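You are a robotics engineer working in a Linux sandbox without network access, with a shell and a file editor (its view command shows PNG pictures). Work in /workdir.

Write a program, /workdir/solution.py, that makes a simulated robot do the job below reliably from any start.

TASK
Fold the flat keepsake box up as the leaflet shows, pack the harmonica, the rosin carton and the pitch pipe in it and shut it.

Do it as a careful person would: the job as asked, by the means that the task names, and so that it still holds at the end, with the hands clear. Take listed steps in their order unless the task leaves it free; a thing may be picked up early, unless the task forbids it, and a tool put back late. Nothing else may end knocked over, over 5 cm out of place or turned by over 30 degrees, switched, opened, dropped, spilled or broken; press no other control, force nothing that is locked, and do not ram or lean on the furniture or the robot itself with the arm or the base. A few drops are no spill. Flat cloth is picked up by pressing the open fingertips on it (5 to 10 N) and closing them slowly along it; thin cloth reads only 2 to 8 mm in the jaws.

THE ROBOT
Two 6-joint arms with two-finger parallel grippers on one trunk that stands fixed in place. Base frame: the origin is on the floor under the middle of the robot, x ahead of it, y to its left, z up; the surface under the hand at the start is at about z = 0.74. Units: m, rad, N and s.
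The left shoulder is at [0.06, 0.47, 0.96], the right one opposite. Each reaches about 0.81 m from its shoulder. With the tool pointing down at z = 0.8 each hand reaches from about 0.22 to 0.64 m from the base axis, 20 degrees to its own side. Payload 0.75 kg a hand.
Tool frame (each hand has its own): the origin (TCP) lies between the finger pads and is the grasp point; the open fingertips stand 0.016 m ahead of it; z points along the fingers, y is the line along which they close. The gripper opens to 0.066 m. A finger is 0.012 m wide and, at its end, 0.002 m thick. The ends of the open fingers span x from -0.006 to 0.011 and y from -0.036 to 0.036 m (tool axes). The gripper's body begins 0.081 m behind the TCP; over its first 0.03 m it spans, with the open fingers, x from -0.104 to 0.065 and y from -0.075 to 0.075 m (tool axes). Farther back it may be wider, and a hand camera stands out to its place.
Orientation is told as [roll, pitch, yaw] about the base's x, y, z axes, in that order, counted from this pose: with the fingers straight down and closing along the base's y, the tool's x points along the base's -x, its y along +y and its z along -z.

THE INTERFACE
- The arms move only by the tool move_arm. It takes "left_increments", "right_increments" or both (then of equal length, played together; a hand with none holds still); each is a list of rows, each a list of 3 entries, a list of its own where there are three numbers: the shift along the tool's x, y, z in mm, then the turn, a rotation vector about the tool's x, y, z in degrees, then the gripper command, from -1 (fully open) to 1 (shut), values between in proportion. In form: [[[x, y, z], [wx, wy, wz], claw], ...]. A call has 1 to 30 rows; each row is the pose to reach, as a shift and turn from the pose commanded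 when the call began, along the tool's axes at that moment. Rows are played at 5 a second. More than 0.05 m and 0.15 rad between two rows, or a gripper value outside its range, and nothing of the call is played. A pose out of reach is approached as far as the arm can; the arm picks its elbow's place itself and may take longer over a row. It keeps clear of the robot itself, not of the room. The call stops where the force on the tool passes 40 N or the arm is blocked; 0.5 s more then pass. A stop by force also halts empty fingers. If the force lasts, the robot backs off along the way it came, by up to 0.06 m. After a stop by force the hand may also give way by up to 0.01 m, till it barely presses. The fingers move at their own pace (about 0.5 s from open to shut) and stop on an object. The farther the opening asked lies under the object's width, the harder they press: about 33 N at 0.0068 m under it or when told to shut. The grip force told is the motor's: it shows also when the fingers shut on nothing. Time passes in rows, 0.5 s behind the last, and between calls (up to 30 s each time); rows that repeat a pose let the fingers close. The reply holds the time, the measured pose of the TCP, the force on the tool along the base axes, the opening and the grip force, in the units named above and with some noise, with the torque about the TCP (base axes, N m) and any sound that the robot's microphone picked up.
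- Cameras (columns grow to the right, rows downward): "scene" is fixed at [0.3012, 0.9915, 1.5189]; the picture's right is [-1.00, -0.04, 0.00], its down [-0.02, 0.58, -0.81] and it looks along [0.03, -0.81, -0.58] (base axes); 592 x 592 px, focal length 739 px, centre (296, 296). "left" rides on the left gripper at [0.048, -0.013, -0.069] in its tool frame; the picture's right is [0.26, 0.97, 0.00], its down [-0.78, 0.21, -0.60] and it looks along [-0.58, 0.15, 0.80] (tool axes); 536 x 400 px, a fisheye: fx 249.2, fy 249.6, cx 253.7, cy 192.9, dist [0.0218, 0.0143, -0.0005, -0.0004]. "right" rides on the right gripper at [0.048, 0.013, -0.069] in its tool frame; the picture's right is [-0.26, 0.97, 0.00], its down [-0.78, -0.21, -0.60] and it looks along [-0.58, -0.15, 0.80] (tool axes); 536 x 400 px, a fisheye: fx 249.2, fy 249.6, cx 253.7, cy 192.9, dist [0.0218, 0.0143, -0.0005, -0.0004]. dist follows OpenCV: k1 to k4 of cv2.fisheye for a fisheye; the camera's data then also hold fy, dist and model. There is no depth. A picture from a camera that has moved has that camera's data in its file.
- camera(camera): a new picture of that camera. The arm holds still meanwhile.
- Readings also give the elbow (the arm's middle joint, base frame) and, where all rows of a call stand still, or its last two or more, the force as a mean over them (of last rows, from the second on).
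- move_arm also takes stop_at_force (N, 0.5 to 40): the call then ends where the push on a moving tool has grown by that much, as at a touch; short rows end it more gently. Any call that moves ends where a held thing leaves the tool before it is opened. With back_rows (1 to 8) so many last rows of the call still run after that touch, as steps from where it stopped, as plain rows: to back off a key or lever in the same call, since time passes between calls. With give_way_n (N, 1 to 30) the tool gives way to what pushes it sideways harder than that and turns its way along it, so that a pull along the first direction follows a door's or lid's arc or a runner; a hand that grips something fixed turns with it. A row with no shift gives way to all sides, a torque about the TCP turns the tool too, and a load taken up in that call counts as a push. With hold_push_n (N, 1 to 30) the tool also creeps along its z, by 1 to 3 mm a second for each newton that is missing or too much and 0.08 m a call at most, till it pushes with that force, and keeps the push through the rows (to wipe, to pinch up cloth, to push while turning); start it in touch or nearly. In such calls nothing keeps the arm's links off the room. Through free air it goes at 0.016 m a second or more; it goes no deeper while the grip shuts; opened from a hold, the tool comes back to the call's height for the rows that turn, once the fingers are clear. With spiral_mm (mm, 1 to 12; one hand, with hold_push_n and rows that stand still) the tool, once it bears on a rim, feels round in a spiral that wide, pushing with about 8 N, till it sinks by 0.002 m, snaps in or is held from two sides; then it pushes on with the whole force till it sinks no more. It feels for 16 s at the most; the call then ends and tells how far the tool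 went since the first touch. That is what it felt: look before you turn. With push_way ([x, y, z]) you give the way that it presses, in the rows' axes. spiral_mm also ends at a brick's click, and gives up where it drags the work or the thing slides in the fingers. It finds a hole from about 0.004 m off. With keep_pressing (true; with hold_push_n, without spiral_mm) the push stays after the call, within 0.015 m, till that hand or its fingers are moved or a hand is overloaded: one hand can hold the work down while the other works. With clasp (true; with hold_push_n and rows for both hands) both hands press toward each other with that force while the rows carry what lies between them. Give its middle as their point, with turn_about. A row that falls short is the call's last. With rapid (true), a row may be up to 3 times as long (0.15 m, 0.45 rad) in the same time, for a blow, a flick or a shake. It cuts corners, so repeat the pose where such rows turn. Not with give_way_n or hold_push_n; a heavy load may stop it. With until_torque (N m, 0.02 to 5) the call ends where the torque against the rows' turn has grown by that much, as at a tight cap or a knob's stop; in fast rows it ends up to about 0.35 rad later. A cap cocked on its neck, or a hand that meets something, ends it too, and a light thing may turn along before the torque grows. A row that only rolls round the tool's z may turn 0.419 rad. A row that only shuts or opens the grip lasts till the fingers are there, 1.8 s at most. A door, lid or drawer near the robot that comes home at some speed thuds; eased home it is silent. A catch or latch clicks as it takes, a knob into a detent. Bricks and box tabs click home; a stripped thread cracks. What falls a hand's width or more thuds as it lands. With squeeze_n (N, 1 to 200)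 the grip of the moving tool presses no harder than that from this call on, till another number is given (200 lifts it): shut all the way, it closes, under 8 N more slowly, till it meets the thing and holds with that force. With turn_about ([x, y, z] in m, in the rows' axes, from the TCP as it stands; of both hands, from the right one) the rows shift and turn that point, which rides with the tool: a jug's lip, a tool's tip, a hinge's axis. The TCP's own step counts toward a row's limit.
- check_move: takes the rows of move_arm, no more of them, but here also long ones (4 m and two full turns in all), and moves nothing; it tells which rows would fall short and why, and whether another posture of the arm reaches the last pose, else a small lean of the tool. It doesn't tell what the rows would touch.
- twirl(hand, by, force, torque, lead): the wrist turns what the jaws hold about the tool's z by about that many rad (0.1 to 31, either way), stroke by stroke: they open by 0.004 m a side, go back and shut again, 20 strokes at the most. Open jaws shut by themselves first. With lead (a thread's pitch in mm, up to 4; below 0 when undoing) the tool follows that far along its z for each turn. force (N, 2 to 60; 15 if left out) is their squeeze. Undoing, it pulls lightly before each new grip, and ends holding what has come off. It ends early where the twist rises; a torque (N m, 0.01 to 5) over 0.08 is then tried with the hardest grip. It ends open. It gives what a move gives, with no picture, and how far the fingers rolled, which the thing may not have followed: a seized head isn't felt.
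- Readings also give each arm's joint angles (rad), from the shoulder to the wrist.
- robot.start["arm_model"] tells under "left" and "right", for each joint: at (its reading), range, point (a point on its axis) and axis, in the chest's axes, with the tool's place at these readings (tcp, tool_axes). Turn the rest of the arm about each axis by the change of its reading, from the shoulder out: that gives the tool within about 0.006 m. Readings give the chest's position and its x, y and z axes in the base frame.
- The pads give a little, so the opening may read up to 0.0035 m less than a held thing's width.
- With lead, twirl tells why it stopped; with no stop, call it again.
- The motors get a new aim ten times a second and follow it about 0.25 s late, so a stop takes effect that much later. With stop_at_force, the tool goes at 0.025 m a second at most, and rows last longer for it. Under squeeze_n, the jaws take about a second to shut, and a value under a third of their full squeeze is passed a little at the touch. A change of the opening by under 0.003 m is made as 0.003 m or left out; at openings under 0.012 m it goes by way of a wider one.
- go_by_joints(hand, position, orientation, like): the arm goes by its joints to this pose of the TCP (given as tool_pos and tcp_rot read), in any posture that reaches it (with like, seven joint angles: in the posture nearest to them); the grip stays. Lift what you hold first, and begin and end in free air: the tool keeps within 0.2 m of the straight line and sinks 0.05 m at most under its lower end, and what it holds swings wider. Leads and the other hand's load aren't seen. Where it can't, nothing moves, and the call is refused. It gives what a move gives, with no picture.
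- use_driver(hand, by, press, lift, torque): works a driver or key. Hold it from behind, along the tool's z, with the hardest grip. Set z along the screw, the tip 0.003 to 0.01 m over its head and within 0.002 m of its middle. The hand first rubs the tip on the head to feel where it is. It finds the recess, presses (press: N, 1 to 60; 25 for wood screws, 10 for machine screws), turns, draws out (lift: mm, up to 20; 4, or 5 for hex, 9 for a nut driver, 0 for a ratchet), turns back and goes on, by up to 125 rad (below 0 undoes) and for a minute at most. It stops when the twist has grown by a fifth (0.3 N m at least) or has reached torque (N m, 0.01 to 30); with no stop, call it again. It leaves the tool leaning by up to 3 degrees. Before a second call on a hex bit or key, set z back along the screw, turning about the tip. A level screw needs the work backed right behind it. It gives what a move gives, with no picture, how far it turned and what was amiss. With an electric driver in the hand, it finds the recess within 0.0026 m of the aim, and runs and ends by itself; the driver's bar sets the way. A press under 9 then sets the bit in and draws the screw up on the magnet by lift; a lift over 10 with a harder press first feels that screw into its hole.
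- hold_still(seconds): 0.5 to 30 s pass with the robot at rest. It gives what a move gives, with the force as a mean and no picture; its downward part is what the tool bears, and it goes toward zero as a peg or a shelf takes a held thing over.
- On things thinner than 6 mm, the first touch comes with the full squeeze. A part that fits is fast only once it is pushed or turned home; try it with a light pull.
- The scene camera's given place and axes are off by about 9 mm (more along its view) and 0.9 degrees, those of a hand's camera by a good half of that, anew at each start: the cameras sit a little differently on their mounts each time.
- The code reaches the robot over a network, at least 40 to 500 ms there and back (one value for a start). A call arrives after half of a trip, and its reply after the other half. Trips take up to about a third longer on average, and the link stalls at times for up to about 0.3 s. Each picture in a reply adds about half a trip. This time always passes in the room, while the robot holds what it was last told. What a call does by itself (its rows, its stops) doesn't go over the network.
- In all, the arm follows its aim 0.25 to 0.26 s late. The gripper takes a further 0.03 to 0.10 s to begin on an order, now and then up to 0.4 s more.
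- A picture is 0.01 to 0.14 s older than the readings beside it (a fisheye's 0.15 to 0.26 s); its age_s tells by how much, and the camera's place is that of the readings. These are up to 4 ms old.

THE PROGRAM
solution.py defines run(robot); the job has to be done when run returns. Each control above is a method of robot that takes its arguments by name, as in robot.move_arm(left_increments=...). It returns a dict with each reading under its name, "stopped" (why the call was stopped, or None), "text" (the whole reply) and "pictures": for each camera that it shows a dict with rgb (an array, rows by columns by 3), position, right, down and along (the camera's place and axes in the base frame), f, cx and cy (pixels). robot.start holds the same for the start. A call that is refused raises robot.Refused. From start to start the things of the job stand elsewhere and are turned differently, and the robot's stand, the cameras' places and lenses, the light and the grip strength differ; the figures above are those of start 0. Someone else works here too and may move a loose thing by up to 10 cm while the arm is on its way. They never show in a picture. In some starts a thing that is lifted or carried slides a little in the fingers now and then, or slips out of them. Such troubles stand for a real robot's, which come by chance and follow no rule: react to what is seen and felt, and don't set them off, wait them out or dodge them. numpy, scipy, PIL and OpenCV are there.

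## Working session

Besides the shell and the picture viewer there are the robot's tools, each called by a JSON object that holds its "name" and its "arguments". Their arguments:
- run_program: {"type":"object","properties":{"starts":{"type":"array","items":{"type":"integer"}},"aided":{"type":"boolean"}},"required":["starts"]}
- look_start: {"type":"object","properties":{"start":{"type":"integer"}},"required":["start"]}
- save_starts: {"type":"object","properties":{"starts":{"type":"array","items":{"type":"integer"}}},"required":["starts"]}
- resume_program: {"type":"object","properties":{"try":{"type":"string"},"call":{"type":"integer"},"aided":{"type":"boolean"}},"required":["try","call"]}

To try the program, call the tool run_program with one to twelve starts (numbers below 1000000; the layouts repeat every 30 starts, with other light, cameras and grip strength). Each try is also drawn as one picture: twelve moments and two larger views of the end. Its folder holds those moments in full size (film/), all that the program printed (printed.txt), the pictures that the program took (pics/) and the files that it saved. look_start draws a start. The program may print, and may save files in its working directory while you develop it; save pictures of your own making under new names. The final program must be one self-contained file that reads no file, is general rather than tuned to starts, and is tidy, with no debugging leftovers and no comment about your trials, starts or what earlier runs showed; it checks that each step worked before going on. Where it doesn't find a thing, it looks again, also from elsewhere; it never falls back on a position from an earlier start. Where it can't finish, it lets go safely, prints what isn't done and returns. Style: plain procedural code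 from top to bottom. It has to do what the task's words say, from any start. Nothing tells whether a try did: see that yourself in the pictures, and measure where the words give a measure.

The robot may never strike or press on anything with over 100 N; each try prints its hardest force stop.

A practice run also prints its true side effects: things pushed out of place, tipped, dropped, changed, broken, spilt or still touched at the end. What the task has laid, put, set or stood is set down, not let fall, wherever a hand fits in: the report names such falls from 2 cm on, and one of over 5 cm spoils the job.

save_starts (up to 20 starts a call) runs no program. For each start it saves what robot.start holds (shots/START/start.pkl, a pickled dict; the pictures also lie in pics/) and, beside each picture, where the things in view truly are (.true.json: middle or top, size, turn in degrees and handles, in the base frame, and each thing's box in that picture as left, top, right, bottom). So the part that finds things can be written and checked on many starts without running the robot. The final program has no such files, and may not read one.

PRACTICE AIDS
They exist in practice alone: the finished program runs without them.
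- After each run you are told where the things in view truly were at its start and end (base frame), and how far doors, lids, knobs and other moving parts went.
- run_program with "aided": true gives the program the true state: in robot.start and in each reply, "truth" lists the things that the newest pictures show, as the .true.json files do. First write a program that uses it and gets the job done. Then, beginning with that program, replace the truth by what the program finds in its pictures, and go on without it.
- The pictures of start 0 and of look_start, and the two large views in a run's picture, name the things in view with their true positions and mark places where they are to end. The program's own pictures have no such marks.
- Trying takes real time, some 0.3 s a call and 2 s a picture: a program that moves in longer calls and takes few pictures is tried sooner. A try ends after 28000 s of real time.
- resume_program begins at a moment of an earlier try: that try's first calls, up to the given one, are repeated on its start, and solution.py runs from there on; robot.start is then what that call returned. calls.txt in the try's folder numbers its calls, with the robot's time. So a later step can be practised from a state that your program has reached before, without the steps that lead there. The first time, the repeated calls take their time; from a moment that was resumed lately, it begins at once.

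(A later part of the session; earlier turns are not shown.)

View /workdir/v/a.png

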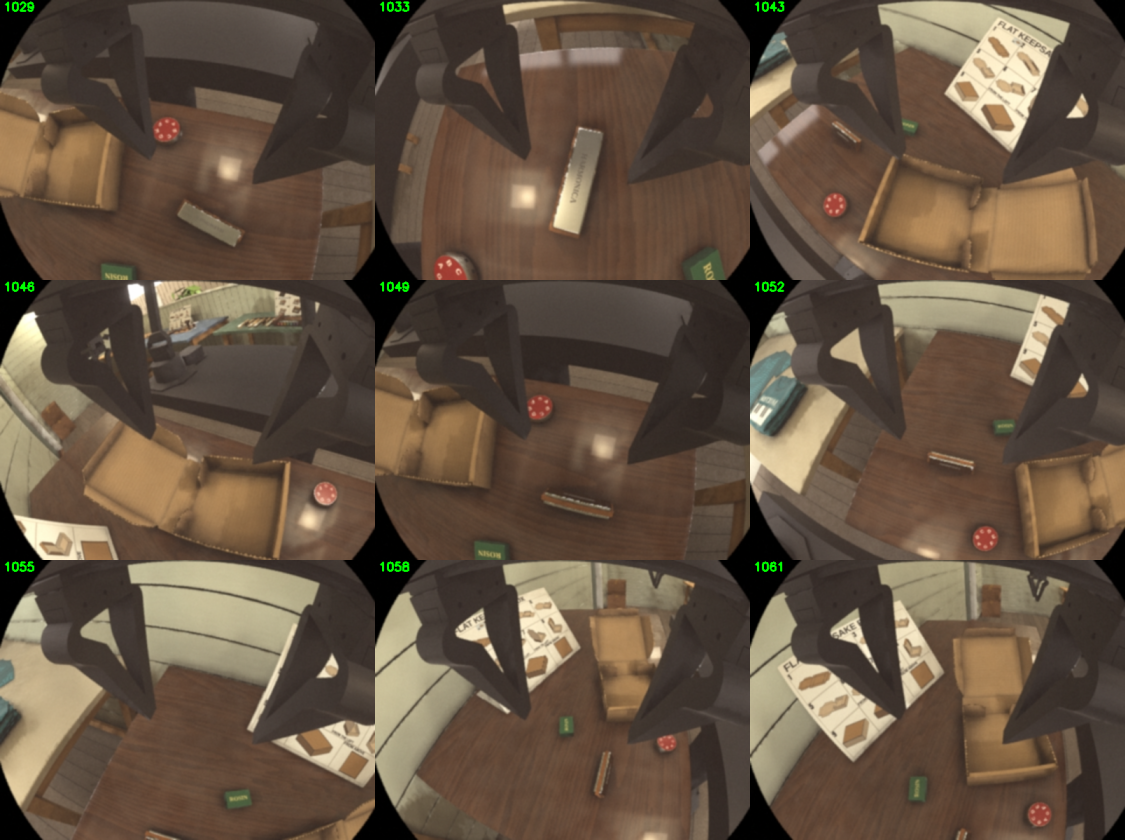

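```bash
cd /workdir && cp dev/clean11.py solution.py && wc solution.py && diff -rq src dev/src_bak11; wc -l src/*; ls runs | tail -15
```

```text
 1827 11213 84163 solution.py
  408 src/1core.py
  313 src/2see.py
  161 src/3cal.py
  127 src/4look.py
  113 src/5move.py
  335 src/6fold.py
  159 src/7pack.py
  189 src/8shut.py
   58 src/9run.py
 1863 total
085_start175
085_start178
086_start158
087_start180
087_start181
087_start183
087_start185
087_start186
087_start187
087_start189
087_start191
087_start192
087_start196
087_start197
087_start199
```

```bash
cd /workdir && cat src/4look.py src/7pack.py src/9run.py
```

```text
# ---------------------------------------------------------------- looking at the box

def box_top():
    return placed(BOX['pose'], BOX['folds'], RIM_PLACE, RIM_PANEL)[:, 2].max() - TABLE


def over(hand, point, R, opening=None, tip=TIP):
    """Travel to a pose, high enough to pass over the box as it stands."""
    travel(hand, point, R, opening, tip, max(box_top() + 0.03, 0.06))


def look(hand, eyes, target, doubts=None, height=0.33, guesses=({},)):
    """Measure the box's pose and the folds in doubt from eyes (u, v); look from elsewhere if that fails.

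    Of several guesses at the folds, the one that then covers the most card counts.
    """
    for du, dv, dz, turn in ((0, 0, 0, 12), (0.03, -0.03, 0.04, 24), (-0.03, 0.04, 0.06, 45), (0.02, 0.02, -0.04, 45)):
        views = []
        for u, v in eyes:
            point_camera(hand, at(u + du, v + dv, height + dz), at(*target, 0), box_axes()[1], clear=box_top() + 0.035)
            views.append(take_view(hand))
        fits = [read_box(views, dict(BOX['folds'], **guess), doubts or {}, turn) for guess in guesses]
        fit = max(fits, key=lambda each: each['cover'])
        if len(fits) > 1: note('   guesses', [(round(each['cover']), round(each['share'], 2), [round(each['folds'][k]) for k in guesses[0]]) for each in fits])
        moved = norm(fit['pose'][:2] - BOX['pose'][:2])
        noted(fit, doubts)
        if fit['share'] > 0.5 and fit['error'][:2].max() < 0.003:
            BOX.update(pose=fit['pose'], folds=fit['folds'])
            if moved < 0.05:
                return
        elif fit['share'] > 0.35:
            BOX['pose'] = fit['pose']
    raise RuntimeError('the box was lost from sight')


def look_over(hand, doubts=None):
    look(hand, [(0, -0.03)], (0, -0.04), doubts)


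def look_at_fold(hand, name, doubt, others=None):
    """Look at a panel from inside and outside its hinge, which between them show any angle."""
    _, hinge, out, outline = PANELS[name]
    out, middle = np.array(out), np.mean(outline, 0)
    middle = middle + out * (out @ (hinge - middle))
    eyes = sorted([middle - 0.17 * out, middle + 0.08 * out], key=lambda eye: norm(at(*eye, 0) - where(hand)))
    look(hand, eyes, 0.6 * middle - [0, 0.02], dict(others or {}, **{name: doubt}))
    return BOX['folds'][name]


# ---------------------------------------------------------------- looking for the things to pack

THINGS = {      # length, width, grip in N, place (u, v) in the box
    'harmonica': (0.1, 0.027, 20, (0.036, 0)),
    'rosin carton': (0.052, 0.034, 8, (-0.025, -0.045)),
    'pitch pipe': (0.054, 0.054, 15, (-0.022, 0.025))}
THICK = 0.018
SEEN = {}       # per thing: its middle and the direction of its length


def thing_votes(view, name):
    """+1 where a pixel has that thing's colour, -1 where it has not, 0 where the fingers are."""
    free = ARM[view['hand']]['free']
    red, green, blue = np.moveaxis(np.log(view['rgb'] + 8), 2, 0)
    bare = table_map(view, card_votes(view), (0.25, -0.1), (0.55, 0.35), 0.005) < -0.9
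    redder, yellower, lighter = [tint - np.median(table_map(view, tint, (0.25, -0.1), (0.55, 0.35), 0.005)[bare])
                                 for tint in (red - green, green - blue, green)]
    margin = {'harmonica': np.min([lighter - 0.25, 3 * (0.09 - yellower), -2 * (redder + 0.06)], 0),
              'rosin carton': yellower - redder - 0.38,
              'pitch pipe': redder - 0.28}[name]
    lettering = np.ones((9, 9) if name == 'pitch pipe' else (3, 3))
    return cv2.morphologyEx(np.float32(np.clip(margin * 8, -1, 1)), cv2.MORPH_CLOSE, lettering) * free


def match_thing(views, name, low, high, cell):
    """How well, where and how turned a thing's shape best matches its colour in that part of the table."""
    length, breadth = THINGS[name][:2]
    height = THICK * (0.7 if name == 'rosin carton' else 1)
    votes = sum(table_map(view, thing_votes(view, name), low, high, cell, height) for view in views)
    votes /= np.maximum(sum(table_map(view, ARM[view['hand']]['free'], low, high, cell, height) for view in views), 1)
    half = int((length / 2 + 0.02) / cell)
    grid = np.dstack(np.mgrid[-half:half + 1, -half:half + 1]) * cell
    best = (-np.inf, None, None)
    for turn in range(0, 180, 3) if length > breadth else [0]:
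        axes = rot(UP, turn)
        outside = (abs(grid @ axes[:2, :2]) - [length / 2, breadth / 2]).max(2)
        if length == breadth:
            outside = np.linalg.norm(grid, axis=2) - length / 2
        core = np.clip(0.2 - outside / 0.004, 0, 1)
        ring = np.clip((0.013 - outside) / 0.004, 0, 1) - core
        scores = cv2.filter2D(votes, -1, np.float32(core / core.sum() - ring / ring.sum()) / 2)
        if scores.max() > best[0]:
            place = low + np.array(np.unravel_index(scores.argmax(), scores.shape)) * cell
            best = scores.max(), np.r_[place, TABLE], axes[:, 0]
    return best


def survey_things(names, height=0.37):
    """Look over the table on the left and note where each thing most likely lies."""
    views = []
    for eye, target, across in (((0.3, 0.2), (0.33, 0.19), EY), ((0.42, 0.22), (0.55, 0.19), EY),
                                ((0.4, 0.36), (0.45, 0.25), EX), ((0.4, 0.2), (0.45, 0.08), EX),
                                ((0.3, 0.1), (0.34, 0), EY)):
        point_camera('left', np.r_[eye, TABLE + height], np.r_[target, TABLE], across, (1,), box_top() + 0.035)
        views.append(take_view('left'))
    for name in names:
        score, *SEEN[name] = match_thing(views, name, np.array([0.18, -0.2]), np.array([0.76, 0.5]), 0.003)
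        note('survey', name, score, SEEN[name][0])


def find_thing(name):
    """Look at a thing from right above where it was, and over the whole table if it is not there."""
    for height, enough in ((0, 0.55), (0.37, 0.5), (0.3, 0.42), (0.42, 0.35)):
        if height:
            survey_things([name], height)
        for _ in range(2):
            middle = SEEN[name][0]
            point_camera('left', middle + 0.27 * UP, middle, EY, clear=box_top() + 0.035)
            score, *place = match_thing([take_view('left')], name, middle[:2] - 0.15, middle[:2] + 0.15, 0.0015)
            note('hover', name, score, place[0], TR.get(name, {}).get('centre'))
            if score < enough:
                break
            SEEN[name] = place
            if norm(place[0] - middle) < 0.04:
                return
    raise RuntimeError(f'the {name} was not found')


# ---------------------------------------------------------------- picking and placing

def to_shoulder(hand, point):
    return unit((ARM[hand]['shoulder'] - point) * [1, 1, 0])


def choose_grasp(name, goal, closing):
    """The hand and its axes to take a thing and to set it down with, or None if it is out of reach."""
    (middle, along), (length, breadth) = SEEN[name], THINGS[name][:2]
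    others = [SEEN[other][0] + SEEN[other][1] * share * (THINGS[other][0] - THINGS[other][1])
              for other in SEEN if other != name for share in (-0.5, 0, 0.5)]
    for hand in HANDS:
        options = []
        for turn in range(0, 360, 180 if length > breadth else 30):
            across = rot(UP, turn) @ np.cross(UP, along)
            room = min([norm(middle + side * across * 0.04 - other) for side in SIDES for other in others] + [0.05])
            cost = -20 * np.cross(UP, across) @ to_shoulder(hand, middle) - 1500 * room
            options += [(cost + abs(lean - 17) + sign,
                         [rot(axis, -lean) @ down(sign * axis) for axis in (across, closing)])
                        for lean in (16, 24, 8, 30) for sign in (-1, 1)]
        for _, (start, end) in sorted(options, key=lambda option: option[0]):
            if all(reachable(hand, [(point + z * UP, R) for z in (0, 0.04)])
                   for point, R in ((middle, start), (goal, end))):
                return hand, start, end
    return None


def rest_on(name, ways):
    """Come down on a thing's top by the first way in reach, and press lightly on it with the shut fingertips."""
    hand = 'left'
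    top, R = first_reachable(hand, [[(way[0][0] + 0.015 * UP, way[0][1])] + way for way in ways], f'the {name}')[1]
    over(hand, top + 0.015 * UP, R, 0)
    stay(hand, free=True)
    go(hand, top, step=0.004)
    press(hand, 9)
    return R


def draw_nearer(name):
    """Slide a thing that lies too far off toward the shoulder."""
    hand, (middle, along) = 'left', SEEN[name]
    toward = to_shoulder(hand, middle)
    sideways, top = np.cross(UP, toward), middle + THICK * UP - 0.003 * toward
    R = rest_on(name, [[(top + distance * toward, rot(sideways, lean) @ down(sign * sideways))
                        for distance in (0, 0.13)]
                       for lean in range(24, 49, 6) for sign in (-1, 1)])
    play({hand: path(hand, [(top + 0.13 * toward, R, 0)], 0.008, push=3 * toward - 9 * UP)})
    note('drawn', name, force(hand))
    lift(hand, 0.05)
    SEEN[name] = [middle + 0.11 * toward, along]


def draw_off_side(name, u):
    """Slide a thing off a side of the box with one fingertip, while the other finger holds that side back."""
    hand, U = 'left', box_axes()[0]
    inward, top = -np.sign(u) * U, SEEN[name][0] + (THICK + CARD) * UP
    R = rest_on(name, [[(top + distance * inward, rot(np.cross(UP, inward), 8) @ rot(U, -lean) @ down(sign * U))
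                        for distance in (0, 0.025)] for lean in (16, 24, 32) for sign in (-1, 1)])
    side = np.sign(R[:, 1] @ inward)
    play({hand: [row(top + distance * inward, R, opening, 3 * inward - 9 * UP, finger(side, opening))
                 for distance, opening in np.linspace((0, 0), (0.025, 0.11 - abs(u)), 14)]})
    note('drawn', name, force(hand), inbox(hand), width(hand))
    relax(hand)
    stay(hand, max(width(hand) - 0.008, 0), 2)
    lift(hand, 0.06)


def holds(hand, name):
    return abs(width(hand) - THINGS[name][1] + 0.001) < 0.005


def carry(name, goal, closing):
    """Try to take a thing and set it down at the goal, the fingers closing that way."""
    (_, breadth, grip, _), middle = THINGS[name], SEEN[name][0]
    grasp = choose_grasp(name, goal, closing)
    if not grasp:
        draw_nearer(name)
        return
    hand, start, end = grasp
    arm = ARM[hand]
    if hand == 'right':
        withdraw('left')
    over(hand, middle + 0.06 * UP, start, OPEN)
    score, closer, _ = match_thing([take_view(hand)], name, middle[:2] - 0.09, middle[:2] + 0.09, 0.001)
    note('closer', hand, name, score, (closer - middle) * 1000)
    if score < 0.35 or norm(closer - middle) > 0.02:
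        return
    if score > 0.6:
        middle = closer
    arrive(hand, middle + 0.028 * UP, opening=min(breadth + 0.02, OPEN))
    go(hand, middle + 0.005 * UP, step=0.008)
    stay(hand, 0, 6, squeeze_n=grip)
    note('grip', name, 'w %.1f' % (width(hand) * 1000))
    arm['carrying'] = holds(hand, name)
    if arm['carrying']:
        travel(hand, goal + 0.075 * UP, end, clear=0.11)
        arm['carrying'] = (holds(hand, name) and stay(hand, free=True)
                           and go(hand, goal + 0.017 * UP, step=0.012, free=True))
    arrived, arm['carrying'] = arm['carrying'] and holds(hand, name), False
    if arrived:
        go(hand, goal + 0.005 * UP, step=0.004)
        SEEN[name] = [np.r_[goal[:2], TABLE], np.cross(UP, closing)]
    note('carried', name, arrived, 'w %.1f' % (width(hand) * 1000))
    stay(hand, min(breadth + 0.01, OPEN), 3)
    lift(hand, 0.08)


def in_the_way(name):
    middle, along = SEEN[name]
    length, breadth = THINGS[name][:2]
    ends = [middle + along * side * (length - breadth) / 2 for side in SIDES]
    return any(end[0] - breadth / 2 < 0.5 and end[1] - breadth / 2 < 0.095 for end in ends)


def make_room():
    """Put aside the things that lie where the box has to go."""
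    survey_things(THINGS)
    for name in THINGS:
        for _ in range(5):
            if not in_the_way(name):
                break
            places = [np.array([x, y, TABLE]) for x in np.arange(0.35, 0.48, 0.02) for y in np.arange(0.18, 0.31, 0.02)]
            goal = max(places, key=lambda place: min(
                [norm(place - SEEN[other][0]) for other in THINGS if other != name] + [0.13]))
            find_thing(name)
            carry(name, goal, EX)
        else:
            raise RuntimeError(f'the {name} could not be put aside')
    park('left')
    look_over('right')


def gap_to_side(name):
    """The room between a thing in the box and the nearer side, where a wing of the lid has to come down."""
    middle, along = SEEN[name]
    length, breadth = THINGS[name][:2]
    U, V = box_axes()
    extent = length if length == breadth else length * abs(along @ U) + breadth * abs(along @ V)
    return 0.09 - abs((middle - at(0, 0, 0)) @ U) - extent / 2


def pack():
    """Go on until each thing is seen to lie in the box, clear of its sides."""
    for name, (_, _, _, place) in THINGS.items():
        for _ in range(8):
            find_thing(name)
            u, v = box_axes() @ (SEEN[name][0] - at(0, 0, 0))
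            note('pack', name, u, v, gap_to_side(name))
            if max(abs(u), abs(v)) > 0.085:
                carry(name, at(*place, CARD), box_axes()[0])
            elif gap_to_side(name) < 0.01:
                draw_off_side(name, u)
            else:
                break
            look_at_lid('left', 'raised')
        else:
            raise RuntimeError(f'the {name} could not be packed')


# ---------------------------------------------------------------- the job

STEPS = (       # what has to be done, how, and how to see where things stand if that went wrong
    ('finding the flat box', calibrate, lambda: None),
    ('making room for the box', make_room, lambda: look_over('right')),
    ('raising the far side', lambda: crease('far side'), lambda: look_at_fold('right', 'far side', 35)),
    ('raising the near side', lambda: crease('near side'), lambda: look_at_fold('right', 'near side', 35)),
    ('folding the ears in', fold_ears, look_at_ears),
    ('locking the front wall', close_front, look_at_front),
    ('creasing the flap', lambda: crease('flap'), lambda: look_at_fold('right', 'flap', 35)),
    ('creasing the near wing', lambda: crease('near wing'), lambda: look_at_fold('right', 'near wing', 35)),
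    ('creasing the far wing', lambda: crease('far wing'), lambda: look_at_fold('right', 'far wing', 35)),
    ('raising the back wall and lid', stand_lid, lambda: look_at_lid('right', 'flat', 'started', 'raised')),
    ('packing the three things', pack, lambda: look_at_lid('left', 'started', 'raised')),
    ('shutting the lid', shut, lambda: look_at_lid('left', 'raised', 'entered', 'shut')))


def let_go():
    """Put down what is carried, open both hands and take them out of the way."""
    for hand in HANDS:
        try:
            relax(hand)
            if ARM[hand]['carrying']:
                ARM[hand]['carrying'] = False
                go(hand, np.r_[where(hand)[:2], TABLE + 0.008], step=0.008)
            stay(hand, min(width(hand) + 0.012, OPEN), 3)
            lift(hand, 0.06)
            park(hand, 0.24)
        except Exception as error:
            print(f'The {hand} hand could not be parked: {error}.')


def attempt(what, step, look_again):
    """Do one step; if it goes wrong, let go, look again and go on from what is seen."""
    for turn in range(3):
        try:
            if turn:
                look_again()
            step()
            return True
        except Exception as error:
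            print(f'Trouble in {what}: {error}.')
            say(traceback.format_exc())
            let_go()
    return False


def run(robot):
    set_up(robot)
    for number, step in enumerate(STEPS):
        if not attempt(*step):
            print('Not done:', ', '.join(what for what, _, _ in STEPS[number:]) + '.')
            return
    for hand in HANDS:
        park(hand)
    print('The box is folded, packed and shut.')
```

```bash
cd /workdir && cat dev/off.py && cat dev/final.py && ls runs/087_start180 | head -30 && tail -40 runs/087_start180/printed.txt
```

```text
import sys,pickle,json,glob,time,os
import numpy as np, cv2
from PIL import Image
np.set_printoptions(suppress=True,precision=2,linewidth=200)
src=''.join(open(f).read() for f in sorted(glob.glob('/workdir/src/[1-9]*.py')))
exec(compile(src,'main','exec'),globals())
class Rob:
    def __init__(s,st): s.start=st
def shot(i):
    st=pickle.load(open(f'/workdir/shots/{i}/start.pkl','rb')); tr={t['name'].replace('flat keepsake box ',''):t for c in ('scene','left','right') for t in json.load(open(f'/workdir/shots/{i}/pics/000_{c}.true.json'))['things']}
    set_up(Rob(st)); return st,tr
def wrap(a): return (a+180)%360-180
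def draw(fit,label=''):
    v=fit['view']; im=np.clip(v['rgb'],0,255).astype(np.uint8).copy(); im[ARM[v['hand']]['free']==0]//=2; e=fit['edges']
    P=project(v,placed(fit['pose'],fit['folds'],e['flat'],e['panel']))
    for p,g in zip(P,e['found']): cv2.circle(im,(int(round(p[0])),int(round(p[1]))),1,(0,255,255) if g else (255,0,0),-1)
    im=im[::-1,::-1].copy(); cv2.putText(im,label,(5,15),0,0.55,(0,255,0),2); return im
def sheet(ims,cols,scale=0.7,out='/workdir/v/a.png'):
    ims=[cv2.resize(i,None,fx=scale,fy=scale,interpolation=cv2.INTER_AREA) for i in ims]; ims+=[ims[0]*0]*(-len(ims)%cols)
    Image.fromarray(np.vstack([np.hstack(ims[i:i+cols]) for i in range(0,len(ims),cols)])).save(out)
def load(run):
    out=[]
    for name in glob.glob(f'/workdir/runs/{run}/log*.pkl'):
        with open(name,'rb') as f:
            while True:
                try: out.append(pickle.load(f))
                except EOFError: break
    return sorted(out,key=lambda e:e['n'])
def viewof(e,cal=None,margin=4):
    h=e['hand']; ARM[h]=dict(e['arm']); NOW['reply']=e['reply']; BOX.clear(); BOX.update(e['box'])
    if cal: ARM[h].update({k:cal[h][k] for k in ('offsets','base','mount','yellows')})
    v=make_view(h,dict(e['picture'],rgb=cv2.imdecode(e['picture']['rgb'],1))); mask_fingers(v,margin); return v
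def ckof(run,name): return pickle.load(open(f'/workdir/runs/{run}/ck_{name}.pkl','rb'))
def truth(e):
    t=e['truth']; b=t['flat keepsake box']; return np.r_[b['centre'][:2],b['yaw']%360-180],{k:t[k]['now'] if k in t else 0. for k in PANELS}
"""Build the clean solution.py from src."""
import glob, re, ast, sys
text = ''.join(open(f).read() for f in sorted(glob.glob('/workdir/src/[1-9]*.py')))
out = []
for line in text.split('\n'):
    s = line.strip()
    if re.match(r'(note|noted|say)\(', s) or s.startswith('if len(fits) > 1: note') or re.match(r'trace( = |\.append)', s) or 'sabotage' in s or s.endswith('# DEV'):
        continue
    out.append(line)
text = '\n'.join(out)
for a, b in ((', all=list(zip(states(x), edges))', ''), ('[:TRIES]', ''), (', doubts=dict(zip(doubts, error[3:]))', ''), ('score, *SEEN[name] = match_thing(views, name, np.array([0.18, -0.2]), np.array([0.76, 0.5]), 0.003)', 'SEEN[name] = match_thing(views, name, np.array([0.18, -0.2]), np.array([0.76, 0.5]), 0.003)[1:]'), ('range(ROUNDS)', 'range(4)'), (' and not SKIP.pop()', '')):
    assert a in text, a
    text = text.replace(a, b)
ast.parse(text)
for bad in (r'\bnote\(', r'\bTR\b', 'lidst', 'frontst', r'\binbox', 'traceback', 'pickle', r'\bopen\(', 'truth'):
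    assert not re.search(bad, text), bad
open(sys.argv[1] if len(sys.argv) > 1 else '/workdir/solution.py', 'w').write(text)
print(len(text.split('\n')), 'lines, longest', max(map(len, text.split('\n'))))
calls.txt
ck_calibrate.pkl
ck_ears.pkl
ck_far.pkl
ck_flap.pkl
ck_front.pkl
ck_fwing.pkl
ck_near.pkl
ck_nwing.pkl
ck_room.pkl
ck_stand.pkl
film
film.png
log_calibrate.pkl
log_ears.pkl
log_far.pkl
log_flap.pkl
log_front.pkl
log_fwing.pkl
log_near.pkl
log_nwing.pkl
log_pack.pkl
log_room.pkl
log_stand.pkl
notes.txt
pics
printed.txt
solution.py
Trouble in packing the three things: the left hand cannot reach the harmonica.
Trouble in packing the three things: the left hand cannot reach the harmonica.
Trouble in packing the three things: the left hand cannot reach the harmonica.
GAVE UP pack
```

```bash
cd /workdir && cat src/1core.py
```

```text
"""Fold the keepsake box, pack the harmonica, the rosin carton and the pitch pipe, and shut it.

Box frame: u runs across the box away from the robot, v toward its front wall, z up from the table.
Lengths are in m, forces in N, joint angles in rad and all other angles in degrees.
"""
import re

import cv2
import numpy as np
from scipy.ndimage import map_coordinates
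from scipy.spatial.transform import Rotation

TABLE = 0.74
CARD = 0.003
EX, EY, UP = np.eye(3)
ZERO = np.zeros(3)
HANDS = ('left', 'right')
FINGERS_DOWN = np.diag([-1.0, 1.0, -1.0])
OPEN = 0.066
TIP = np.array([0.0037, 0, 0.016])      # between the fingertips, in tool axes
WRIST = 0.2                             # from the wrist to the TCP
REACH = 0.588                           # from the shoulder to the wrist
JOINTS = [0, 1, 3, 4, 5, 6]
FRICTION = np.array([2.0, 12.6, 7.0, 3.0, 3.5, 3.5]) / 1000     # how far a joint trails its aim
SAG = np.array([0, 35, 18, 40, 10, 0]) / 1000                   # per m of lever under gravity
STIFFNESS = np.array([86, 340, 290, 22, 75, 20.0])              # N m / rad

NOW = {}        # the robot and its newest reply
ARM = {}        # per hand: kinematics, calibration and last command
BOX = {}        # 'pose' (x, y, turn) and 'folds' (angle of each panel)


# ---------------------------------------------------------------- geometry

def sin(degrees):
    return np.sin(np.radians(degrees))


def cos(degrees):
    return np.cos(np.radians(degrees))


def norm(vector):
    return np.linalg.norm(vector)


def unit(vector):
    return vector / np.linalg.norm(vector, axis=-1, keepdims=True)


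def matrix(rotvec):
    return cv2.Rodrigues(np.array(rotvec, float))[0]


def rotvec(R):
    return Rotation.from_matrix(R).as_rotvec()


def rot(axis, degrees):
    return matrix(unit(axis) * np.radians(degrees))


def down(closing):
    """The tool pointing straight down, its fingers closing along a level direction."""
    return np.array([np.cross(closing, -UP), closing, -UP]).T


def between(a, b, share):
    return a[0] + (b[0] - a[0]) * share, matrix(rotvec(b[1] @ a[1].T) * share) @ a[1]


def steps(a, b, step, turn):
    """How many rows of at most that step and turn lead from one pose to another."""
    return int(max(norm(b[0] - a[0]) / step, norm(rotvec(b[1] @ a[1].T)) / turn)) + 1


def adjust(residuals, x, spread, scale, rounds=2):
    """Robust least squares with a prior of that spread round zero; gives x and its uncertainty."""
    for _ in range(rounds):
        r = residuals(x)
        J = np.array([residuals(x + 1e-4 * step) - r for step in np.diag(spread)]).T / 1e-4
        weight = 0.25 / (scale ** 2 + r ** 2)
        covariance = np.linalg.inv(J.T @ (J * weight[:, None]) + np.eye(len(x)))
        x = x - spread * (covariance @ (J.T @ (weight * r) + x / spread))
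    return x, spread * np.sqrt(np.diag(covariance))


# ---------------------------------------------------------------- the arms

def forward(hand, q):
    """TCP position, tool axes and Jacobian at these joint angles."""
    arm = ARM[hand]
    R, shift, axes, points = np.eye(3), ZERO, [], []
    for axis, point, angle in zip(arm['axes'], arm['points'], q - arm['at']):
        axes.append(R @ axis)
        points.append(R @ point + shift)
        turn = matrix(axis * angle)
        shift, R = shift + R @ (point - turn @ point), R @ turn
    p = R @ arm['tcp'] + shift
    return p, R @ arm['tool'], np.vstack([np.cross(axes, p - points).T, np.transpose(axes)])


def inverse(hand, p, R, q):
    """Joint angles near q for a pose, and whether the arm can take them."""
    for _ in range(40):
        here, axes, J = forward(hand, q)
        error = np.r_[p - here, rotvec(R @ axes.T)]
        if abs(error).max() < 1e-5:
            break
        step = np.linalg.solve(J.T @ J + 1e-6 * np.eye(6), J.T @ error)
        q = q + step * min(1, 0.3 / abs(step).max())
    low, high = ARM[hand]['range'].T
    return q, abs(error).max() < 1e-4 and (q > low + 0.03).all() and (q < high - 0.03).all() and q[2] > 0.4


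def posture(hand, p, R):
    """Joint angles with the wrist unflipped for a true TCP pose, or None."""
    arm = ARM[hand]
    to_wrist, at_rest = p - WRIST * R[:, 2] - arm['shoulder'], arm['tcp'] - arm['shoulder']
    if norm(to_wrist) > REACH + 0.008:
        return None
    swing = arm['at'][0] + np.arctan2(at_rest[1], at_rest[0]) - np.arctan2(to_wrist[1], to_wrist[0])
    for roll in (0, 2, -2):
        q = inverse(hand, p - arm['base'], R, np.array([swing, 0.5, 1.3, 0, 1.3, roll]))[0]
        q[5] = (q[5] + np.pi) % (2 * np.pi) - np.pi
        q, good = inverse(hand, p - arm['base'], R, q)
        if good and q[4] > 0.1 and abs(q[3]) < 2:
            return q
    return None


def clear_of_trunk(p, R):
    corners = [(x, y, z) for x, side, z in ((0.028, 0.075, -0.1), (-0.028, 0.075, -0.1), (-0.104, 0.024, -0.12),
                                            (0.065, 0.03, -0.08), (0, 0.03, -0.25)) for y in (side, -side)]
    return (p[0] + corners @ R[0]).min() > 0.18


def reachable(hand, poses):
    """Whether the fingertips can go through these poses one after the other."""
    arm = ARM[hand]
    poses = [(pose[0] - pose[1] @ TIP, pose[1]) for pose in poses]
    q = posture(hand, *poses[0])
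    for p, R in poses:
        if q is None or not clear_of_trunk(p, R) or norm(p - WRIST * R[:, 2] - arm['shoulder']) > REACH + 0.008:
            return False
        q, good = inverse(hand, p - arm['base'], R, q)
        if not good or abs(q[5] - arm['offsets'][5]) > 2.95:
            return False
    return True


def read_pose(hand):
    reply = NOW['reply']
    turn = Rotation.from_euler('xyz', reply[hand + '_tcp_rot']).as_matrix()
    return np.array(reply[hand + '_tool_pos'], float), turn @ FINGERS_DOWN


def true_pose(hand):
    arm = ARM[hand]
    p, R, _ = forward(hand, arm['q'] + arm['offsets'])
    return p + arm['base'], R


def finger(side, opening):
    """The tip of one finger, in tool axes."""
    return TIP + EY * side * opening / 2


def where(hand, tip=TIP):
    p, R = true_pose(hand)
    return p + R @ tip


def width(hand):
    return NOW['reply'][hand + '_grip_width']


def force(hand):
    return np.array(NOW['reply'][hand + '_ft_force'])


def set_up(robot):
    NOW.update(robot=robot, reply=robot.start, clicked=False)
    chest = np.array(robot.start['chest position'])
    for hand in HANDS:
        model = robot.start['arm_model'][hand]
        picture = robot.start['pictures'][hand]
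        p, R = read_pose(hand)
        points = np.array(model['point'])[JOINTS] + chest
        arm = ARM[hand] = dict(
            at=np.array(model['at'])[JOINTS], range=np.array(model['range'])[JOINTS], points=points,
            axes=unit(np.array(model['axis'])[JOINTS]), shoulder=points[1], tcp=model['tcp'] + chest,
            tool=Rotation.from_matrix(np.transpose(model['tool_axes'])).as_matrix(),
            offsets=np.zeros(6), base=ZERO, bias=np.zeros(6), lag=np.zeros(6), strain=np.zeros(6),
            command=(p + 0.007 * UP, FINGERS_DOWN), opening=OPEN, carrying=False,
            mount=(R.T @ (picture['position'] - p),
                   R.T @ np.c_[picture['right'], picture['down'], picture['along']]))
        arm['q'] = arm['wanted'] = inverse(hand, p, R, arm['at'])[0]
        arm['aim'] = true_pose(hand)


# ---------------------------------------------------------------- moving

def row(point, R, opening, push=ZERO, tip=TIP):
    """One step of a move: that tip at that point, pushing with that force."""
    return point - R @ tip, R, opening, push, tip


def commands(hand, rows):
    """The poses to command so that the soft joints bring the tool where the rows want it."""
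    arm = ARM[hand]
    q, lag, result = arm['wanted'], arm['lag'], []
    for p, R, opening, push, tip in rows:
        goal, good = inverse(hand, p - arm['base'], R, q + arm['offsets'])
        if not good:
            raise RuntimeError(f'the {hand} hand cannot reach {np.round(p, 3)}')
        goal = goal - arm['offsets']
        lag, q = np.clip(lag + (goal - q) / 0.0007, -1, 1), goal
        J = forward(hand, q)[2]
        strain = (J[:3].T @ push + J[3:].T @ np.cross(R @ tip, push)) / STIFFNESS
        lag, arm['strain'] = np.clip(lag + (strain - arm['strain']) / 0.002, -1, 1), strain
        if push[2] < 0:     # in touch, the lead given against friction would add to the push
            extra = np.linalg.solve(J.T, STIFFNESS * lag * FRICTION)[2] * min(1, -push[2] / 10)
            strain = strain - (J[2] + np.cross(R @ tip, UP) @ J[3:]) * extra / STIFFNESS
        pose = forward(hand, q + strain + lag * FRICTION + SAG * J[2] + arm['bias'])[:2]
        result.append(pose + (dict(opening=opening, wanted=q, lag=lag, aim=(p, R)),))
    return result


def subdivide(plans):
    """Split the commands of both hands alike where a step is too long for one row."""
    last = {hand: ARM[hand]['command'] for hand in plans}
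    result = {hand: [] for hand in plans}
    for i in range(max(map(len, plans.values()))):
        goal = {hand: plan[min(i, len(plan) - 1)] for hand, plan in plans.items()}
        count = max(steps(last[hand], goal[hand], 0.045, 0.14) for hand in plans)
        for hand in plans:
            result[hand] += [between(last[hand], goal[hand], (k + 1) / count) + goal[hand][2:] for k in range(count)]
        last = goal
    return result


def send(plans, **options):
    """Play the first 30 commands of each plan and note the joint angles that come of it."""
    increments = {}
    for hand, plan in plans.items():
        p0, R0 = ARM[hand]['command']
        increments[hand + '_increments'] = [
            [(R0.T @ (p - p0) * 1000).tolist(), np.degrees(rotvec(R0.T @ R)).tolist(),
             float(np.clip(1 - 2 * state['opening'] / OPEN, -1, 1))] for p, R, state in plan[:30]]
    reply = NOW['reply'] = NOW['robot'].move_arm(**increments, **options)
    for hand in HANDS:
        ARM[hand]['q'] = inverse(hand, *read_pose(hand), np.array(reply[hand + '_joint angles'])[JOINTS])[0]
    NOW['clicked'] |= 'click' in reply['text']
    return reply


def slacken(hand):
    ARM[hand].update(command=read_pose(hand), wanted=ARM[hand]['q'], aim=true_pose(hand))


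def recover(moving, why):
    """A stop lets both arms go slack; one that was holding the box down takes that up again."""
    holding = {hand: dict(ARM[hand]) for hand in HANDS
               if hand not in moving and ARM[hand]['strain'].any() and f'{hand} hand' not in why}
    for hand in HANDS:
        slacken(hand)
    for hand, before in holding.items():
        plan = [between(ARM[hand]['command'], before['command'], k / 4) + (before,) for k in (1, 2, 3, 4)]
        if send(subdivide({hand: plan}))['stopped']:
            recover(HANDS, why)
        else:
            ARM[hand].update(before, q=ARM[hand]['q'])


def play(moves, free=False, **options):
    """Play the rows of one or both hands; False if a force stopped them.

    After a move through free air, what is left of the error corrects later commands.
    """
    plans, hindered = {hand: commands(hand, rows) for hand, rows in moves.items()}, 0
    while all(plans.values()):
        plans = subdivide(plans)
        reply = send(plans, **options)
        short = re.search(r'out of reach.*?row (\d+)', reply['text'])
        done, hindered = (int(short.group(1)), hindered + 1) if short else (30, hindered)
        for hand, plan in plans.items():
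            arm = ARM[hand]
            p, R, state = plan[:done][-1]
            arm.update(state, command=(p, R))
            if f'{hand} hand out of reach' in reply['text']:
                slacken(hand)
                arm['command'] = commands(hand, [arm['aim'] + (0, ZERO, TIP)])[0][:2]
        if reply['stopped']:
            recover(plans, reply['stopped'])
            if 'held thing' not in reply['stopped'] or any(ARM[hand]['carrying'] for hand in plans):
                return False
            done = max(1, int(re.search(r'row (\d+)', reply['stopped']).group(1)) - 1)
        if hindered > 12:
            raise RuntimeError('the robot is in its own way')
        plans = {hand: plan[done:] for hand, plan in plans.items()}
    if free:
        for hand in moves:
            arm = ARM[hand]
            arm['bias'] = arm['bias'] + 0.8 * np.where(abs(arm['lag']) > 0.99, arm['wanted'] - arm['q'], 0)
            arm['wanted'] = arm['q']
    return True


def path(hand, poses, step=0.025, tip=TIP, push=ZERO):
    """Rows along straight lines through poses (point, axes, opening); None keeps what was."""
    arm = ARM[hand]
    here, opening, rows = (arm['aim'][0] + arm['aim'][1] @ tip, arm['aim'][1]), arm['opening'], []
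    for point, R, asked in poses:
        goal = np.array(point, float), here[1] if R is None else R
        opening = opening if asked is None else asked
        count = steps(here, goal, step, 0.1)
        rows += [row(*between(here, goal, (k + 1) / count), opening, push, tip) for k in range(count)]
        here = goal
    return rows


def go(hand, point, R=None, opening=None, step=0.025, tip=TIP, free=False):
    return play({hand: path(hand, [(point, R, opening)], step, tip)}, free)


def stay(hand, opening=None, count=2, push=ZERO, free=False, **options):
    arm = ARM[hand]
    opening = arm['opening'] if opening is None else opening
    return play({hand: [arm['aim'] + (opening, push, TIP)] * count}, free, **options)


def arrive(hand, point, R=None, opening=None, step=0.025, tip=TIP):
    """Go to a pose in free air and take out what is left of the error."""
    return go(hand, point, R, opening, step, tip, True) and stay(hand, free=True)


def relax(hand):
    """Stop pushing: aim where the hand is."""
    ARM[hand].update(aim=true_pose(hand), wanted=ARM[hand]['q'], lag=np.zeros(6), strain=np.zeros(6))
    return stay(hand, count=3)


def press(hand, newtons):
    arm = ARM[hand]
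    return play({hand: [arm['aim'] + (arm['opening'], -UP * newtons * k / 4, TIP) for k in (1, 2, 3, 4)]})


def bear(hand, rows, target=27, **options):
    """Play rows while pressing down, and steer that press toward the target; True once it is near."""
    arm = ARM[hand]
    rows = [(p, R, opening, push - UP * arm['press'], tip) for p, R, opening, push, tip in rows]
    if play({hand: rows}, **options):
        change = np.clip(0.7 * min(target - force(hand)[2], 34 - norm(force(hand))), -7, 7)
    else:
        change, arm['overloaded'] = -5, True
    arm['press'] = np.clip(arm['press'] + change, 5, 50)
    return abs(target - force(hand)[2]) < 4


def within_reach(hand, step):
    """The same row, drawn level toward the shoulder as far as the arm's length asks."""
    p, R = step[:2]
    to_wrist = p - WRIST * R[:, 2] - ARM[hand]['shoulder']
    level = to_wrist * [1, 1, 0]
    excess = norm(level) - np.sqrt(max(REACH ** 2 - to_wrist[2] ** 2, 0.01))
    return (p - unit(level) * max(excess, 0),) + step[1:]


def lift(hand, height, opening=None):
    """Leave a touch gently and rise by that much."""
    start = where(hand)
    rows = path(hand, [(start + 0.008 * UP, None, opening)], 0.003)
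    rows += [within_reach(hand, row(start + z * UP, *rows[-1][1:3]))
             for z in np.linspace(0.008, height, int(height / 0.025) + 2)[1:]]
    return play({hand: rows})


def travel(hand, point, R, opening=None, tip=TIP, clear=0.09):
    """Rise to a clear height over the table, swing over by the joints and come down to a pose."""
    arm = ARM[hand]
    opening = arm['opening'] if opening is None else opening
    here, point = where(hand, tip), np.array(point, float)
    floor = TABLE + clear
    rows = path(hand, [(np.r_[here[:2], max(here[2], floor)], None, None)], tip=tip)
    rows = [within_reach(hand, step) for step in rows]
    top = np.r_[point[:2], max(point[2], floor)]
    first = inverse(hand, rows[-1][0] - arm['base'], rows[-1][1], arm['wanted'] + arm['offsets'])[0]
    last = posture(hand, *within_reach(hand, row(top, R, opening, tip=tip))[:2])
    if last is None:
        raise RuntimeError(f'the {hand} hand cannot get over {np.round(point, 3)}')
    count = int(abs((last - first) * [1.5, 1.5, 1.5, 1, 1, 1]).max() / 0.12) + 1
    for k in range(count):
        p, axes, _ = forward(hand, first + (last - first) * (k + 1) / count)
        p = p + arm['base']
        p[2] = max(p[2], floor - (axes @ tip)[2])
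        while k < count - 1 and not clear_of_trunk(p, axes):
            p[0] += 0.004
        rows.append(within_reach(hand, (p, axes, opening, ZERO, tip)))
    count = int((top[2] - point[2]) / 0.025) + 1
    rows += [within_reach(hand, row(top + (point - top) * (k + 1) / count, R, opening, tip=tip)) for k in range(count)]
    if not play({hand: rows}, True) and not arm['carrying']:
        raise RuntimeError(f'the {hand} hand met something on its way')


def park(hand, clear=0.2):
    side = 1 if hand == 'left' else -1
    travel(hand, [0.3, 0.3 * side if side > 0 else -0.42, TABLE + max(clear, 0.24)], FINGERS_DOWN, OPEN, clear=clear)
```

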